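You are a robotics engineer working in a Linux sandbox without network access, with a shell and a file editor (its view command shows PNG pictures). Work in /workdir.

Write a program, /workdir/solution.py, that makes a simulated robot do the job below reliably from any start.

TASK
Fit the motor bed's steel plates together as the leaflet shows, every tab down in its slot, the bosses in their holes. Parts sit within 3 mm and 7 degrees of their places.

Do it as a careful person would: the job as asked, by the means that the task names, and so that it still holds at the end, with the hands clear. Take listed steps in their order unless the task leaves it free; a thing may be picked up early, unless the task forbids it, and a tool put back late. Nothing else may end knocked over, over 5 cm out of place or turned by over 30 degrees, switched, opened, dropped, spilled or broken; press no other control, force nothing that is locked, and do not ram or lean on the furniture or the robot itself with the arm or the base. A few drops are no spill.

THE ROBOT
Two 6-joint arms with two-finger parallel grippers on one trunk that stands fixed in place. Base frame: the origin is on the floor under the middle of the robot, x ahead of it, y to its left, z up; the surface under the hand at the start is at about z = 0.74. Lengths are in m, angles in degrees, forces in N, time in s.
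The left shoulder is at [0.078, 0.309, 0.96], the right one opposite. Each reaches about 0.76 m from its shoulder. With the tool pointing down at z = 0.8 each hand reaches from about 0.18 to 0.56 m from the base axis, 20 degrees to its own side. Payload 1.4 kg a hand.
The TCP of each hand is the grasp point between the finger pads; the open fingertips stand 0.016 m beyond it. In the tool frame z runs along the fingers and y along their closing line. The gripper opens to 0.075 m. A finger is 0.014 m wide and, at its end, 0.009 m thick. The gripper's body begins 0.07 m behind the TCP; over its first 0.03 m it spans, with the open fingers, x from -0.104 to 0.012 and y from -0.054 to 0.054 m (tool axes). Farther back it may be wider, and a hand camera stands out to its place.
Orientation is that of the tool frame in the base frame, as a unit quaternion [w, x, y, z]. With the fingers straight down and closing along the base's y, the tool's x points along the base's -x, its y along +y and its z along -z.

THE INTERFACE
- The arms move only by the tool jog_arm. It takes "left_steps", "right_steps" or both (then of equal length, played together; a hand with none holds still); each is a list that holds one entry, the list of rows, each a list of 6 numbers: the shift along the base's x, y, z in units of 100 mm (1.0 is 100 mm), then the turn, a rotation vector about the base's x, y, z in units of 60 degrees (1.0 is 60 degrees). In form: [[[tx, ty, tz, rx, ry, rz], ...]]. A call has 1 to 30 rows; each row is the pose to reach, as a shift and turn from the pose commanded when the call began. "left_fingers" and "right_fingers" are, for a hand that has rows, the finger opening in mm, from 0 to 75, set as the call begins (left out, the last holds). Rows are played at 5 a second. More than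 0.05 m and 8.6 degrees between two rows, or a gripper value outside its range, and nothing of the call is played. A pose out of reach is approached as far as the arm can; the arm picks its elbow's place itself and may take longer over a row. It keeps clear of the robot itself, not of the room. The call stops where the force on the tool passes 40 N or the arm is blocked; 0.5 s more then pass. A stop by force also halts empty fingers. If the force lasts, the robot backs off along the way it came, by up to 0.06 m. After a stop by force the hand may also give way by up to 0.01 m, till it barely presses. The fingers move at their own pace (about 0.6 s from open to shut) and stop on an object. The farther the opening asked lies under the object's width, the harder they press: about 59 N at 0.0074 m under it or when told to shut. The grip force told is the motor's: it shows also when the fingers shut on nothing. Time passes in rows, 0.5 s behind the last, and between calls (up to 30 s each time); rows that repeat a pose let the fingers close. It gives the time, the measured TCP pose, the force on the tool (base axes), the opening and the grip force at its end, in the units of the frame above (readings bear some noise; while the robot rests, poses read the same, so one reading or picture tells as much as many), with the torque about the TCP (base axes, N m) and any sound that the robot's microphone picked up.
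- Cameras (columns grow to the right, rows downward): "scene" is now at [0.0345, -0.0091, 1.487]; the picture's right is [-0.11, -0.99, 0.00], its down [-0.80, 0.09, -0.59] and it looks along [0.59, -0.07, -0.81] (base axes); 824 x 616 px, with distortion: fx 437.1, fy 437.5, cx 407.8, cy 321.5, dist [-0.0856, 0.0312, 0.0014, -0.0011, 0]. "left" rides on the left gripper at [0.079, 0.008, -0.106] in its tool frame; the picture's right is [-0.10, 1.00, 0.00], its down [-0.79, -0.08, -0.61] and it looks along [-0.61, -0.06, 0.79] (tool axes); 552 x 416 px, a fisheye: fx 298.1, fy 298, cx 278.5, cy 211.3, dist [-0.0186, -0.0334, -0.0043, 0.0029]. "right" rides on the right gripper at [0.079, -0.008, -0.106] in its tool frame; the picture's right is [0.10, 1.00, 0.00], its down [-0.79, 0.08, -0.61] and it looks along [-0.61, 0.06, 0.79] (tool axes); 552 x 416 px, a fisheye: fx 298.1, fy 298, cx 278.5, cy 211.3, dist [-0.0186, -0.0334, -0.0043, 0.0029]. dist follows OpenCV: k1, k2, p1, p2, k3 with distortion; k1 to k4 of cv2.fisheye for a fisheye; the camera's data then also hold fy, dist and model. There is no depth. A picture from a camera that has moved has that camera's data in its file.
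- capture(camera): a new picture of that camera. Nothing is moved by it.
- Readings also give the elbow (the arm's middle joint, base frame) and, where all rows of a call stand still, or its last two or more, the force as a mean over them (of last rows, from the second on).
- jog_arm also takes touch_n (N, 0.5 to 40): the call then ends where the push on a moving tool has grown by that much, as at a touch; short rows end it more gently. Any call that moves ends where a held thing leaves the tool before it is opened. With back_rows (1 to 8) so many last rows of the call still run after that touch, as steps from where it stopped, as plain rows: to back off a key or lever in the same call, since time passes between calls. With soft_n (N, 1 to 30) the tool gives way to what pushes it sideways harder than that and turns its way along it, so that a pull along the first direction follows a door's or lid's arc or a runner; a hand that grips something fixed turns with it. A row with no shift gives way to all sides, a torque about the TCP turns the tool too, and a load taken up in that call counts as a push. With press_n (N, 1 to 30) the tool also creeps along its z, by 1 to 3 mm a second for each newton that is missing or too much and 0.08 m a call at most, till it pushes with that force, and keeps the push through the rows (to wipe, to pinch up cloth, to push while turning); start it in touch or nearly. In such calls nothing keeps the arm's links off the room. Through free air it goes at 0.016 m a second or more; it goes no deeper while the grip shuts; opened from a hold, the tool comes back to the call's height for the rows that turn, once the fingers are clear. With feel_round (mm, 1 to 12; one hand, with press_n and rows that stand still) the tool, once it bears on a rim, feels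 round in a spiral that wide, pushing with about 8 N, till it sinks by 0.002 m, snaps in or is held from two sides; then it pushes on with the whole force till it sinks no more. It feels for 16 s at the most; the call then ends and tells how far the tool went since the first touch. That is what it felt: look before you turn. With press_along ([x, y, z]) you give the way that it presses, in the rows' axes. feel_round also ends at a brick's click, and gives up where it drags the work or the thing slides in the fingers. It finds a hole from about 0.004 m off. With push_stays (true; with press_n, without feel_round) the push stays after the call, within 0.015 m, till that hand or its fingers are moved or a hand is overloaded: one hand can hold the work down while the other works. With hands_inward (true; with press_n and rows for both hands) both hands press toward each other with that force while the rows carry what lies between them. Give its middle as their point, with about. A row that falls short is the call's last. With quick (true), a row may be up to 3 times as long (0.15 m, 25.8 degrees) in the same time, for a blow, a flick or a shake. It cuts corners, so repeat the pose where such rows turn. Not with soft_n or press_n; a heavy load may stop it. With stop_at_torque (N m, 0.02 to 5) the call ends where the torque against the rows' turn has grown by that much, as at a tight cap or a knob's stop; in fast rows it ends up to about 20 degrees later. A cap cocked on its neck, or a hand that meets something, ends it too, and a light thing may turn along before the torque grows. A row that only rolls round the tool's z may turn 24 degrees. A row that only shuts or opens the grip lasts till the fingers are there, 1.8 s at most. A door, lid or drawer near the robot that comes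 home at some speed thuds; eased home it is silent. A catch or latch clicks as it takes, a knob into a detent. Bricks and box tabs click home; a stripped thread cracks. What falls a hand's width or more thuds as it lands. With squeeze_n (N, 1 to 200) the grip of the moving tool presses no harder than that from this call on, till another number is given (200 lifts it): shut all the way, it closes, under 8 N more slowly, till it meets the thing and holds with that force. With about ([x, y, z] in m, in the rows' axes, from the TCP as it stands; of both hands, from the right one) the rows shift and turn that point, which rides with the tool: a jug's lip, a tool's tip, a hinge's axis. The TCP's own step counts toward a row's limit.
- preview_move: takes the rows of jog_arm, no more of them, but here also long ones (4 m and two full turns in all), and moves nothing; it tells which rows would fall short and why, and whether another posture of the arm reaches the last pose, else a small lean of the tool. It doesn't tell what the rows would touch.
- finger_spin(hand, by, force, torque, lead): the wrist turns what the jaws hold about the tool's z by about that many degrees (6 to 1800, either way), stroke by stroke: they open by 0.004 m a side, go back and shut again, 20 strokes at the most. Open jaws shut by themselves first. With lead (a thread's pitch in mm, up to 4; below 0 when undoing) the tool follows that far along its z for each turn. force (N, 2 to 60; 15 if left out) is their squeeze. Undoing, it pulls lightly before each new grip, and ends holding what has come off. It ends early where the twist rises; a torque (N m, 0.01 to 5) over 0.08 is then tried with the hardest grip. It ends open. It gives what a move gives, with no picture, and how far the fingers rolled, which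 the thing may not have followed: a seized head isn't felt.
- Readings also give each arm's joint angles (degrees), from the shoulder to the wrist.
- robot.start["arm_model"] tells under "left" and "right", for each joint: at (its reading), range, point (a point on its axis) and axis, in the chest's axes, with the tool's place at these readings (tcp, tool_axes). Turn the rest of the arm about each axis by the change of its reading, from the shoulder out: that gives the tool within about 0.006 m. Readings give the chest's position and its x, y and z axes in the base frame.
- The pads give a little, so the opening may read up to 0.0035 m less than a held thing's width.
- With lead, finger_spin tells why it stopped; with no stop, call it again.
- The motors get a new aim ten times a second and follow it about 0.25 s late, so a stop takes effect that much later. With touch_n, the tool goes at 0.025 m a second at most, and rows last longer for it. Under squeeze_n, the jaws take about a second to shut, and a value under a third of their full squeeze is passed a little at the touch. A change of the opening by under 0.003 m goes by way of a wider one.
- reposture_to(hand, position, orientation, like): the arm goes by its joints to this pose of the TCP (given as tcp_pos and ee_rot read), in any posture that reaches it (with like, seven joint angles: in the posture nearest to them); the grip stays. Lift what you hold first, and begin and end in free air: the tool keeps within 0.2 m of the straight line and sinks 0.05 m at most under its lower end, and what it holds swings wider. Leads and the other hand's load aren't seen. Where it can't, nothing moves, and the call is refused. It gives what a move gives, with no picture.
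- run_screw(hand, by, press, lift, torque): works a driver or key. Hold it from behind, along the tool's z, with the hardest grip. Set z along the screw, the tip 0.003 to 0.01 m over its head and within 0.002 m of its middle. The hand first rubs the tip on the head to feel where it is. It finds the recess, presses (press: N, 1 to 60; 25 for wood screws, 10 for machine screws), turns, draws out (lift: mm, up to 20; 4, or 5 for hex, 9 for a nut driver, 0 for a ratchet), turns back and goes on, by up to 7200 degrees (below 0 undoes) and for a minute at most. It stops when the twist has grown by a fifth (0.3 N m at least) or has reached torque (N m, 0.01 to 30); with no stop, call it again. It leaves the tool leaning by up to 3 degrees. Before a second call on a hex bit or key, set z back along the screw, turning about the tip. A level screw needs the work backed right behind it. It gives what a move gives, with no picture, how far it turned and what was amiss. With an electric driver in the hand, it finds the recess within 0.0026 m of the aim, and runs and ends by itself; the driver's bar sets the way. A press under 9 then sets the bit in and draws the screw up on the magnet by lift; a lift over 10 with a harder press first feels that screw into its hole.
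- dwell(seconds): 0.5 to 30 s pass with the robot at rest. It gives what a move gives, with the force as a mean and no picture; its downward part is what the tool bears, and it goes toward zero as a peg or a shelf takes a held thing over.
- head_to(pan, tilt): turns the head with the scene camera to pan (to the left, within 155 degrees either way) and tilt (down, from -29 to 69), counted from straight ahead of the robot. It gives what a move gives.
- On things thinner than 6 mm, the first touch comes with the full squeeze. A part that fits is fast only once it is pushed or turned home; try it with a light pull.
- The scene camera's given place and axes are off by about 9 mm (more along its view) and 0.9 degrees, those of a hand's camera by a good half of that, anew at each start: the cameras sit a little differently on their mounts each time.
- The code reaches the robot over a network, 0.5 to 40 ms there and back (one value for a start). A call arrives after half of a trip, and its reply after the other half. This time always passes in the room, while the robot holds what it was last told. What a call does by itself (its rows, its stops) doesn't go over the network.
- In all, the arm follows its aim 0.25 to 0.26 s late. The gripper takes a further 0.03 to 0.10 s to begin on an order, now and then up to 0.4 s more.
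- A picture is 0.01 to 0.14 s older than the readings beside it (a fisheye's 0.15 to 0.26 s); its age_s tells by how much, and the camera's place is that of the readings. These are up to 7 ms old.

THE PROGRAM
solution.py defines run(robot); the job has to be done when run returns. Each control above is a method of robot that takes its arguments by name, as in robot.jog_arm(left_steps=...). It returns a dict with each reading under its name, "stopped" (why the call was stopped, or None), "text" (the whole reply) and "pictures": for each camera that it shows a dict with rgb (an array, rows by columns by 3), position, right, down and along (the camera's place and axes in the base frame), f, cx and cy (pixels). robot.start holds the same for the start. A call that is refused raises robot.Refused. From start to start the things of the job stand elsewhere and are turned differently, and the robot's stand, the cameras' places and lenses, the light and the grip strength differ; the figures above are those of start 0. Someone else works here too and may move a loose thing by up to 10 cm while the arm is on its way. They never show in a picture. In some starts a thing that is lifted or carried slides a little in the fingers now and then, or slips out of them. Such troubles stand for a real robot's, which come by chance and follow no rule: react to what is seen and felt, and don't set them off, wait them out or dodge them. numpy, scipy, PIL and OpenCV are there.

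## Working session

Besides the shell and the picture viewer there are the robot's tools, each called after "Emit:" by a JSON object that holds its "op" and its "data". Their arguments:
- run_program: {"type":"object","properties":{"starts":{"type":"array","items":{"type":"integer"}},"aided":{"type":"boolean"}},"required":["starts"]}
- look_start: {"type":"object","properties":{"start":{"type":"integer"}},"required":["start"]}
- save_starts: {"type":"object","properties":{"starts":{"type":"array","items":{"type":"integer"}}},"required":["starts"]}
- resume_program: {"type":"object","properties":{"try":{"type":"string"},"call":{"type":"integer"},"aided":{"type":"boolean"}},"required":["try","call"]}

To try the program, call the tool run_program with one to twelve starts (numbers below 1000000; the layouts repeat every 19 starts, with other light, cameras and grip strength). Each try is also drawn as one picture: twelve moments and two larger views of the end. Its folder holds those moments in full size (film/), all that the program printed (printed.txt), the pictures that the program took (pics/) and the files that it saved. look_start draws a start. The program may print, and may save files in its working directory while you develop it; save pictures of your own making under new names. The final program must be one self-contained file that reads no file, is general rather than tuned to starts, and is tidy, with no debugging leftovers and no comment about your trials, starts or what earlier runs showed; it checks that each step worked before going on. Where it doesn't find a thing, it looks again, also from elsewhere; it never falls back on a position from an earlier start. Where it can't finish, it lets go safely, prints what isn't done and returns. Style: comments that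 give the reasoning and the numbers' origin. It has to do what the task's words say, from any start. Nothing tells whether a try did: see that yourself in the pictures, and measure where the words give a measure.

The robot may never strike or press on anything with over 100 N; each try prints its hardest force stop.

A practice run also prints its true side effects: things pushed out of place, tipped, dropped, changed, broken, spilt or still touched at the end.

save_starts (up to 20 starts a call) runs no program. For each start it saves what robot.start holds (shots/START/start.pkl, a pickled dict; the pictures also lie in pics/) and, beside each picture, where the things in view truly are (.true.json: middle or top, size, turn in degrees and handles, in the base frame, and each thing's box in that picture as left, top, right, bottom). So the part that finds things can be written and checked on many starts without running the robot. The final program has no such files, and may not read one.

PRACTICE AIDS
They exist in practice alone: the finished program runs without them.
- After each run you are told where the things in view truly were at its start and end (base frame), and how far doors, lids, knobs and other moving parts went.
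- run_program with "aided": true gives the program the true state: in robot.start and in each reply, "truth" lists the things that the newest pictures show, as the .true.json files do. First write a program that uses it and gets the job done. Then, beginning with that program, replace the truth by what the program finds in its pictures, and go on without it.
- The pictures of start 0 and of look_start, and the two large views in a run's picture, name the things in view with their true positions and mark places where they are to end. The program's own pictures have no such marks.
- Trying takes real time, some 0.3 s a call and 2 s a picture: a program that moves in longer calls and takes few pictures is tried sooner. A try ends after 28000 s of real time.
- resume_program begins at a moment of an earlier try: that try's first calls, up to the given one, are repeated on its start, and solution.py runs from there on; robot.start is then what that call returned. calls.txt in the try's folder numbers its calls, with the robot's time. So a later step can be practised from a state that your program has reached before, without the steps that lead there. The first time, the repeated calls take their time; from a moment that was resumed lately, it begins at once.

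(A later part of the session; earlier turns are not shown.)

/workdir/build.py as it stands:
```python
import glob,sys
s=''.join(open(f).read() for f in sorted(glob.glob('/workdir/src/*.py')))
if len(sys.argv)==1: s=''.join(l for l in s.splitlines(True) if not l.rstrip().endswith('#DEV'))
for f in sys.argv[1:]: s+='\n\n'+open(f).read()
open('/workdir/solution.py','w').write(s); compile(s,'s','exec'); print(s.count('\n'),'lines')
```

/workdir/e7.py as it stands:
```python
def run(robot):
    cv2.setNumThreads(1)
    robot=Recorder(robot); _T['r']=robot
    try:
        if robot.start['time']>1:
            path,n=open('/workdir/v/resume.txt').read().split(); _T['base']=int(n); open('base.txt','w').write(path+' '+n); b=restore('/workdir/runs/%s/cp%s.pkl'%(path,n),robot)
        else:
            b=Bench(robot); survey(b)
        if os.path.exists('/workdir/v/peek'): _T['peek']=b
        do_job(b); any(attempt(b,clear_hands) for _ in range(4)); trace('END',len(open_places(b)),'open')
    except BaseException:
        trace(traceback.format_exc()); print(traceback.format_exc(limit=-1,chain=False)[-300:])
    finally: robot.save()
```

```bash
cd /workdir && cat src/a_math.py src/d_arm_model.py src/e_arm.py
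```

```text
import copy
import functools
import itertools

import cv2
import numpy as np

MM = 0.001
DEG = np.pi / 180
TABLE = 0.74                      # height of the bench top, from the task
HANDS = ("left", "right")
EX, EY, EZ = np.eye(3)


# --------------------------------------------------------------------------------------
# Poses are 4x4 matrices; a small change of pose is six numbers (shift, rotation vector).
# --------------------------------------------------------------------------------------

def rotation(vector):
    return cv2.Rodrigues(np.asarray(vector, float))[0]


def rotation_vector(matrix):
    skew = np.array([matrix[2, 1] - matrix[1, 2], matrix[0, 2] - matrix[2, 0], matrix[1, 0] - matrix[0, 1]]) / 2
    sine, cosine = np.linalg.norm(skew), (np.trace(matrix) - 1) / 2
    if cosine < -0.99:            # near a half turn the skew part says nothing
        return cv2.Rodrigues(np.ascontiguousarray(matrix))[0].ravel()
    return skew * (np.arctan2(sine, cosine) / sine if sine > 1e-12 else 1.0)


def pose(position=(0, 0, 0), axes=None):
    out = np.eye(4)
    out[:3, 3] = position
    if axes is not None:
        out[:3, :3] = axes
    return out


def shift(x=0.0, y=0.0, z=0.0):
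    return pose((x, y, z))


def turn(axis, degrees):
    return pose(axes=rotation(np.asarray(axis) * degrees * DEG))


def inverse(t):
    return pose(-t[:3, :3].T @ t[:3, 3], t[:3, :3].T)


def from_six(six):
    return pose(six[:3], rotation(six[3:]))


def to_six(t):
    return np.r_[t[:3, 3], rotation_vector(t[:3, :3])]


def difference(a, b):
    """Shift and turn, in the axes both are given in, that lead from pose b to pose a."""
    return np.r_[a[:3, 3] - b[:3, 3], rotation_vector(a[:3, :3] @ b[:3, :3].T)]


def moved(t, six):
    """The opposite of difference: pose t shifted, and turned about its own origin."""
    return pose(t[:3, 3] + six[:3], rotation(six[3:]) @ t[:3, :3])


def about(point, change):
    """The motion that applies `change` with `point` as its origin."""
    return pose(point) @ change @ pose(-np.asarray(point))


def apply(t, points):
    return points @ t[:3, :3].T + t[:3, 3]


def unit(v):
    return v / np.maximum(np.linalg.norm(v, axis=-1, keepdims=True), 1e-12)


def cross(a, b):
    """np.cross without its overhead."""
    return np.stack([a[..., 1] * b[..., 2] - a[..., 2] * b[..., 1],
                     a[..., 2] * b[..., 0] - a[..., 0] * b[..., 2],
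                     a[..., 0] * b[..., 1] - a[..., 1] * b[..., 0]], -1)


def angle_between(a, b):
    """In degrees."""
    return np.arccos(np.clip(np.dot(unit(a), unit(b)), -1, 1)) / DEG


def orthonormal(axes):
    u, _, vt = np.linalg.svd(axes)
    return u @ vt


def from_quaternion(q):
    w, v = q[0], np.asarray(q[1:], float)
    return rotation(unit(v) * 2 * np.arctan2(np.linalg.norm(v), w))


def to_quaternion(axes):
    v = rotation_vector(axes)
    half = np.linalg.norm(v) / 2
    return [float(np.cos(half)), *(float(c) for c in unit(v) * np.sin(half))]


def heading(v):
    return np.arctan2(v[1], v[0]) / DEG


def spreads(shift_mm, turn_deg):
    """Six standard deviations from one or three of each kind; 0 means that it cannot move that way."""
    return np.r_[np.broadcast_to(shift_mm, 3) * MM, np.broadcast_to(turn_deg, 3) * DEG]



# --------------------------------------------------------------------------------------
# The arm as a chain of six joints, and the hand as a set of shapes.
# --------------------------------------------------------------------------------------

# From robot.start["arm_model"], at the posture with the upper arm upright and the fingers straight down.
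# The angles here count from that posture, about these axes for both arms.
JOINT_AXES = np.array([EZ, EY, EY, EY, EX, EZ])
LINKS = np.array([(0.02, 0, 0), (0, 0, 0.264), (0.245, 0, 0.06), (0, 0, -0.074), (0, 0, 0), (-0.044, 0, -0.1663)])
SHOULDER = {"left": np.array([0.06, 0.3, 0.96]), "right": np.array([0.06, -0.3, 0.96])}
DOWN = np.diag([-1.0, 1.0, -1.0])
WIDE = 75 * MM                    # the fingers' largest opening
FOREARM_SLANT = np.arctan2(LINKS[2, 0], LINKS[2, 2])
LOWEST = np.array([-140, -88, -FOREARM_SLANT / DEG, -178, -88, -118]) * DEG
HIGHEST = np.array([140, 118, 85, -2, 88, 118]) * DEG


def forward(hand, angles):
    """The tool's pose, the joints' places, and the Jacobian (shift and turn in the room's axes)."""
    axes, at, places, spins = np.eye(3), SHOULDER[hand], [], []
    for axis, link, angle in zip(JOINT_AXES, LINKS, angles):
        places.append(at)
        spins.append(axes @ axis)
        axes = axes @ rotation(axis * angle)
        at = at + axes @ link
    places, spins = np.array(places), np.array(spins)
    return pose(at, axes @ DOWN), places, np.vstack([cross(spins, at - places).T, spins.T])


def backward(hand, tool):
    """Joint angles for one or many poses of the tool, elbow up; out of reach, the elbow comes out overstretched."""
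    axes = tool[..., :3, :3] @ DOWN
    x, y, z = (tool[..., :3, 3] - axes @ LINKS[5] - SHOULDER[hand]).T
    swing = np.arctan2(y, x)
    forth, side, rise = axes.T.swapaxes(0, 1)
    forth, side = np.cos(swing) * forth + np.sin(swing) * side, np.cos(swing) * side - np.sin(swing) * forth
    pitch = np.arctan2(forth[2], rise[2])
    out = np.hypot(x, y) - LINKS[0, 0] - LINKS[3, 2] * np.sin(pitch)
    up = z - LINKS[3, 2] * np.cos(pitch)
    upper, fore = LINKS[1, 2], np.hypot(LINKS[2, 0], LINKS[2, 2])
    bend = np.arccos(np.minimum(np.maximum((out ** 2 + up ** 2 - upper ** 2 - fore ** 2) / (2 * upper * fore), -1), 1))
    lift = np.arctan2(out, up) - np.arctan2(fore * np.sin(bend), upper + fore * np.cos(bend))
    elbow = bend - FOREARM_SLANT
    return np.array([swing, lift, elbow, pitch - lift - elbow,
                     -np.arctan2(side[2], np.hypot(side[0], side[1])), np.arctan2(side[0], side[1])]).T


def leeway(angles):
    """Degrees to the nearest joint limit. The last 12 degrees of the elbow add only 3 mm of reach and are left out."""
    return np.minimum(angles - LOWEST - [0, 0, 12 * DEG, 0, 0, 0], HIGHEST - angles).min(-1) / DEG


def tool_axes(yaw, pitch=0.0, roll=0.0):
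    """Fingers down, camera on the near side of `yaw`; a negative pitch points the fingers away from the camera."""
    return rotation(EZ * yaw * DEG) @ rotation(EY * pitch * DEG) @ rotation(EX * roll * DEG) @ DOWN


# Where the hand cameras are meant to sit in the tool's frame (from the task; the right is the left mirrored).
MOUNT = {hand: pose((0.0795, side * 0.0077, -0.1066), orthonormal(np.array(
    [[-side * 0.098, -0.787, -0.609], [0.995, -side * 0.077, -side * 0.060], [0, -0.612, 0.791]])))
    for hand, side in zip(HANDS, (1, -1))}

# A finger from the side, in three slices with their thickness: the task's sizes, and the steps of its back as felt
# by lowering it onto an edge.
FINGER_SLICES = [([(7, 16), (-7, 16), (-7, 4.2), (-32, 4.2), (-32, -11), (7, -11)], 9),
                 ([(7, -11), (-32, -11), (-32, -13.8), (-50, -13.8), (-50, -32), (7, -32)], 18),
                 ([(7, -32), (-70, -32), (-70, -50), (-102, -50), (-102, -70), (7, -70)], 25)]
FINGERS = {side: Shape("finger", [Prism(outline, *sorted((0, -side * thick)), along="y")
                                  for outline, thick in FINGER_SLICES], 2 * MM) for side in (1, -1)}
PALM = Shape("gripper", [Prism(rectangle(-46, 0, 116, 108), -100, -70),
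                         Prism(circle(-44, 0, 64, 8), -200, -100)], 4 * MM)
CAMERA = Shape("hand camera", [Prism([(62, -112), (88, -94), (107, -122), (80, -142)], -22, 22, along="y"),
                               Prism(rectangle(26, 0, 84, 26), -122, -104)], 4 * MM)
LIMBS = {joint: Shape("arm", [Prism(rectangle(0, 0, 70, 80), -35, np.linalg.norm(LINKS[joint]) / MM + 35)], 8 * MM)
         for joint in (1, 2, 3)}

# The finger's edges that stand out against the bench in the hand's own camera (x, y from the pad, z in mm).
FINGER_LINES = [[(6.6, 0.3, 14.3), (6.6, 2.3, 14.3)],
                [(6.6, 2.5, 14.3), (6.6, 3.1, 12.3), (6.6, 5.6, -1.7), (6.6, 8, -13.7), (6.6, 11.4, -21.7), (6.6, 21.8, -46.7)],
                [(-6.3, 0, 12.3), (-14.6, 0, 3.3), (-19.7, 0, -3.7), (-34.9, 0, -27.7)]]
FINGER_WIRES = {side: Shape("finger", [], lines=[np.array(line) * [1, side, 1] for line in FINGER_LINES]) for side in (1, -1)}


def find_mount(hand, pictures, opening):
    """The camera's pose in the tool's frame, from where the open fingers show in its pictures."""
    views = [View(picture) for picture in pictures]
    for view in views:
        view.pose = MOUNT[hand]
    wires = [Thing(FINGER_WIRES[side], shift(y=side * opening / 2)) for side in (1, -1)]
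    offsets = grid(1.5 * MM, 15 * MM, 15 * MM, 33 * MM) @ MOUNT[hand][:3, :3].T     # it strays most along its view
    starts = scan([Edges(view, wires, gap=6) for view in views[:3]], [np.eye(4)], offsets, 1.5, 5, 3 * MM)
    result = best_fit(views, wires, MOUNT[hand], spreads((4, 4, 8), 0.3), (), starts, gap=2)
    return inverse(result.motion) @ MOUNT[hand]


def blank_own_hand(view, mount, opening):
    back = inverse(mount)
    outer = FINGER_LINES[0] + FINGER_LINES[1] + [(7, 25.5, -57), (9, 25.5, -70), (-20, 25.5, -70)]
    for side in (1, -1):
        for inner in ([(-50, 0, -45)] + FINGER_LINES[2][::-1], [(7, 0, -70)]):
            view.blank(apply(back, (np.array(outer + inner) * MM + [0, opening / 2, 0]) * [1, side, 1]), 3)
    rim = [(9, y, -61) for y in range(-55, 56, 10)] + [(12, y, -100) for y in (55, 20)] + [(30, 0, -106)] + [(12, y, -100) for y in (-20, -55)]
    view.blank(apply(back, np.array(rim) * MM), 3)


def hand_things(tool, opening):
    fingers = [Thing(FINGERS[side], tool @ shift(y=side * opening / 2)) for side in (1, -1)]
    return fingers + [Thing(PALM, tool), Thing(CAMERA, tool)]


def limb_things(places):
    across = unit(cross(EZ, places[1] - places[0]))
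    along = {joint: unit(places[joint + 1] - places[joint]) for joint in LIMBS}
    return [Thing(LIMBS[joint], pose(places[joint], np.c_[cross(across, z), across, z])) for joint, z in along.items()]


def own_gap(hand, angles):
    """How far the hand is from where the robot would stop it for its deck or its upper arm. It goes by the readings."""
    tool, places, _ = forward(hand, angles)
    probes = apply(tool, np.vstack([PALM.probes, CAMERA.probes]))
    return min(limb_things(places)[0].nearest(probes, 0.05) - 10 * MM, BODY.nearest(probes, 0.04))


class Calibration:
    """How the true tool pose follows from the joints' readings, learnt from pictures of the sole plate.

    Unknown are the shoulder's pose (6), and for each joint its zero, its give under gravity and its backlash,
    and a last small correction at the tool (6).
    """
    # Give (rad per N m) and backlash (degrees) as measured on these arms; the task tells how far the zeros stray.
    USUAL = np.r_[np.zeros(4), -0.7 * DEG, np.zeros(7), np.array([0, 0.4, 1, 6, 4, 0.5]) / 1000,
                  np.array([-0.19, -0.04, -0.02, -0.04, -0.07, -0.04]) * DEG, np.zeros(6)]
    SPREAD = np.r_[spreads((20, 20, 6), 0.7), np.full(6, 2.5 * DEG), np.array([1, 1, 2, 3, 3, 2]) / 1000, np.full(6, 0.04 * DEG),
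                   spreads(0.8, 0.25)]
    SCATTER = spreads(0.5, 0.1)   # what no such model explains

    def __init__(self, hand):
        self.hand, self.values, self.samples = hand, self.USUAL.copy(), []
        self.mount, self.unshift = MOUNT[hand], np.eye(4)
        self.covariance = np.diag(self.SPREAD ** 2)

    def _chain(self, angles, side, load):
        tool, places, slopes = forward(self.hand, angles)
        # About a kilogram each sits at the elbow, at the wrist and in the hand.
        masses = [(2, 1.0, places[2]), (3, 1.0, places[3]), (6, 1.0, apply(tool, np.array([-0.035, 0, -0.08]))),
                  (6, load, tool[:3, 3])]
        torque = sum(-9.81 * mass * cross(slopes[3:].T, at - places)[:, 2] * (np.arange(6) < joints)
                     for joints, mass, at in masses)
        v = self.values
        tool, places, slopes = forward(self.hand, angles + v[6:12] + v[12:18] * torque + v[18:24] * side)
        base = about(SHOULDER[self.hand], from_six(v[:6]))
        return base @ tool @ from_six(v[24:]), apply(base, places), slopes, torque

    def tool(self, angles, side, load):
        return self._chain(angles, side, load)[:2]

    def camera(self, angles, side, load):
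        """The camera's pose, and how it changes with each unknown."""
        tool, _, joints, torque = self._chain(angles, side, load)
        camera = tool @ self.mount

        def about_point(point, axes):
            return np.block([[axes, cross(axes.T, camera[:3, 3] - point).T], [np.zeros((3, 3)), axes]])
        joints = about_point(tool[:3, 3], np.eye(3)) @ joints
        return camera, np.hstack([about_point(SHOULDER[self.hand], np.eye(3)), joints, joints * torque, joints * side,
                                  about_point(tool[:3, 3], tool[:3, :3])])

    def learn(self, state, seen, covariance):
        """`state` is what camera() takes, `seen` where the picture put the camera."""
        self.samples.append((state, seen, np.linalg.inv(covariance + np.diag(self.SCATTER ** 2))))
        self.solve()

    def solve(self):
        used = self.samples[:12] + self.samples[12:][-40:]
        for _ in range(3 if len(used) < 12 else 1):
            matrix = np.diag(self.SPREAD ** -2.0)
            pull = matrix @ (self.USUAL - self.values)
            for state, seen, weight in used:
                camera, slopes = self.camera(*state)
                miss = difference(seen, camera)
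                weight = weight / (1 + (miss @ weight @ miss / 30) * (len(used) > 5))   # a bad picture counts less
                matrix += slopes.T @ weight @ slopes
                pull += slopes.T @ weight @ miss
            self.covariance = np.linalg.inv(matrix)
            self.values = self.values + self.covariance @ pull
        self.unshift = inverse(about(SHOULDER[self.hand], from_six(self.values[:6])))


# --------------------------------------------------------------------------------------
# Driving an arm. All moves are planned in joint angles and sent as rows of poses.
# --------------------------------------------------------------------------------------

class Trouble(Exception):
    """A step went wrong in a way that a fresh look and another try may mend."""


class Lost(Trouble):
    """A thing is not where it was believed to be. Its pose is the best guess of where to look for it."""

    def __init__(self, thing, how="is not where it was"):
        super().__init__(f"the {thing.shape.name} {how}")
        self.thing = thing


class Link:
    """The robot, with its newest readings."""

    def __init__(self, robot):
        self.robot, self.reading = robot, robot.start

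    def call(self, control, **arguments):
        try:
            self.reading = getattr(self.robot, control)(**arguments)
        except self.robot.Refused as refusal:
            raise Trouble(f"{control} was refused: {refusal}") from None
        return self.reading

    def picture(self, camera):
        return self.robot.capture(camera=camera)["pictures"][camera]


class Arm:
    STIFFNESS = np.array([80.0, 80.0, 80.0, 12.0, 10.0, 10.0])         # N m per rad, from the sag under a known load
    FRICTION = np.array([0.25, 0.75, 0.55, 0.4, 0.38, 0.4]) * DEG      # by this much a joint trails its command

    def __init__(self, link, hand):
        self.link, self.hand = link, hand
        self.calibration = Calibration(hand)
        self.friction = self.FRICTION.copy()
        self.trim = np.zeros(6)       # what the command needs on top of friction and load, learnt as it goes
        self.side = np.zeros(6)       # the way each joint last moved
        self.drift = np.zeros(6)      # what the newest picture showed beyond the calibration
        self.held, self.grip = None, None     # the part in the hand, and its pose in the tool's frame
        self.newest_view = None
        self.aim = self.goal = self.angles
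        self.aim_known = False

    @property
    def angles(self):
        """The joints as read, in this program's counting. They are told to 0.1 degrees only, the TCP's place more finely."""
        reading, mirror = self.link.reading, 1 if self.hand == "left" else -1
        q = np.array(reading[self.hand + "_joint angles"])[[0, 1, 3, 4, 5, 6]] - [0, 0, 90, 90, 90, 0]
        axes = forward(self.hand, q * [-mirror, 1, 1, 1, mirror, mirror] * DEG)[0][:3, :3]
        return backward(self.hand, pose(reading[self.hand + "_tcp_pos"],
                                        orthonormal(axes + 2 * from_quaternion(reading[self.hand + "_ee_rot"]))))

    @property
    def opening(self):
        return self.link.reading[self.hand + "_gripper_width"]

    @property
    def load(self):
        return self.held.shape.mass if self.held else 0.0

    def tool_at(self, angles):
        return moved(self.calibration.tool(angles, self.side, self.load)[0], self.drift)

    @property
    def tool(self):
        return self.tool_at(self.angles)

    def rough_angles(self, tool):
        """Good to half a degree, and quick."""
        return backward(self.hand, self.calibration.unshift @ tool) - self.calibration.values[6:12]

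    def angles_for(self, tool):
        """The readings at which the tool truly is at this pose."""
        angles = self.rough_angles(tool)
        for _ in range(3):
            angles = backward(self.hand, moved(forward(self.hand, angles)[0], difference(tool, self.tool_at(angles))))
        return angles

    def things(self, angles=None, opening=None):
        """The hand and the arm as shapes."""
        tool, places = self.calibration.tool(self.angles if angles is None else angles, self.side, self.load)
        return hand_things(moved(tool, self.drift), self.opening if opening is None else opening) + limb_things(places)

    def _play(self, aims, **options):
        """Send commanded angles, one row each."""
        while len(aims):
            origin = forward(self.hand, self.aim)[0]
            rows = np.array([difference(forward(self.hand, aim)[0], origin) for aim in aims[:30]])
            rows = rows[:max(1, np.sum(np.cumsum(np.linalg.norm(rows[:, 3:], axis=1) > 100 * DEG) == 0))]
            steps = {self.hand + "_steps": [(rows / np.repeat([0.1, 60 * DEG], 3)).tolist()]}
            reply = self.link.call("jog_arm", **steps, **options)
            self.aim, aims = aims[len(rows) - 1], aims[len(rows):]
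            if reply["stopped"] or "short by" in reply["text"]:
                self.aim = self.goal = self.angles
                self.aim_known = False
                self.check_hold()
                raise Trouble(f"the {self.hand} arm: {reply['stopped'] or 'the pose is out of reach'}")
            self.check_hold()

    def check_hold(self):
        if self.held and (self.opening < 2 * MM or "left the tool" in (self.link.reading.get("stopped") or "")):
            thing, self.held = self.held, None
            thing.pose = self.tool @ self.grip
            self.goal = self.angles
            raise Lost(thing, "slipped out of the fingers")

    def renew_aim(self):
        """After a stop the commanded pose is known only roughly; a move to where the arm is sets it anew."""
        here = forward(self.hand, self.angles)[0]
        try:
            self.link.call("reposture_to", hand=self.hand, position=here[:3, 3].tolist(),
                           orientation=to_quaternion(here[:3, :3]), like=list(self.link.reading[self.hand + "_joint angles"]))
        except Trouble:
            return
        self.aim, self.goal, self.aim_known = backward(self.hand, here), self.angles, True

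    def follow(self, path, push=None, bear=1.0, fingers=None, shake=None):
        """Go through these readings, one row each.

        The joints are soft, so the command leads each by its friction, and by the bend that the load (`bear` of it)
        and the wanted `push` (force and the point where it acts, one pair a row) will cause. With `shake` (one number
        a row, in units of the friction) the command goes to and fro instead, so that the joints cannot stick.
        """
        aims, last = [], self.aim
        for row, angles in enumerate(path):
            self.side = np.clip(self.side + (angles - self.goal) / (0.06 * DEG), -1, 1) * (shake is None)
            lead = self.side * self.friction if shake is None else (-1) ** row * shake[row] * self.FRICTION * [1, 1, -1, 1, 1, 1]
            self.goal = angles
            tool, _, slopes = forward(self.hand, angles)
            forces = [] if push is None else [(push[row][0], apply(tool, push[row][1]))]
            if self.held:
                forces.append((EZ * 9.81 * self.load * bear, apply(tool @ self.grip, self.held.shape.middle)))
            wrench = sum((np.r_[force, cross(at - tool[:3, 3], force)] for force, at in forces), np.zeros(6))
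            aim = angles + lead + self.trim + slopes.T @ wrench / self.STIFFNESS
            aim = np.clip(aim, LOWEST + np.array([1, 1, 4, 1, 1, 1]) * DEG, HIGHEST - DEG / 2)
            aims += self.between(last, aim, 45 * MM, 7.5)
            last = aim
        self._play(aims, **({} if fingers is None else {self.hand + "_fingers": float(fingers / MM)}))

    def between(self, start, end, step, degrees, ease=False):
        """Angles from start to end, so close that the tool moves `step` and turns `degrees` at most."""
        poses = [forward(self.hand, start + (end - start) * t)[0] for t in np.linspace(0, 1, 5)]
        pace = 4 * max(np.linalg.norm(difference(a, b).reshape(2, 3), axis=1) @ np.diag([1 / step, 1 / (degrees * DEG)]) @ axis
                       for a, b in zip(poses, poses[1:]) for axis in np.eye(2))
        count = int(pace * (1.35 if ease else 1.05)) + (2 if ease else 1)
        t = np.arange(1, count + 1) / count
        if ease:                  # gentle at both ends, so that nothing held is shaken
            t = t - 0.55 * np.sin(2 * np.pi * t) / (2 * np.pi)
        return [start + (end - start) * share for share in t]

    def glide(self, end, step):
        """Straight to this pose of the tool, by `step` and 4 degrees a row at most."""
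        start = self.tool_at(self.goal)
        change = difference(end, start)
        count = 1 + int(max(np.linalg.norm(change[:3]) / step, np.linalg.norm(change[3:]) / (4 * DEG)))
        self.follow([self.angles_for(moved(start, change * (i + 1) / count)) for i in range(count)])

    def learn_lag(self, rate):
        """In free air, whatever the joints still miss goes into the next commands."""
        miss = np.clip(self.goal - self.angles, -1.5 * DEG, 1.5 * DEG)
        self.trim = self.trim + rate * miss
        self.friction = np.clip(self.friction + 0.12 * miss * self.side, 0.5 * self.FRICTION, 1.8 * self.FRICTION)

    def steady(self, tool, within, size=2.2):
        """Come to rest at this pose in free air. A shake that dies away leaves each joint within about 0.06 degrees."""
        goal = self.angles_for(tool)
        self.follow(self.between(self.goal, goal, 8 * MM, 2.5))
        for _ in range(4):
            self.side = np.zeros(6)
            goal = self.angles_for(tool)
            self.follow([goal] * 18, shake=np.r_[np.linspace(size, 0.8, 16), 0, 0])
            self.trim = self.trim + 0.7 * np.clip(goal - self.angles, -DEG, DEG)
            miss = difference(self.tool, tool)
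            if np.linalg.norm(miss[:3]) + 0.05 * np.linalg.norm(miss[3:]) < within:
                break
```

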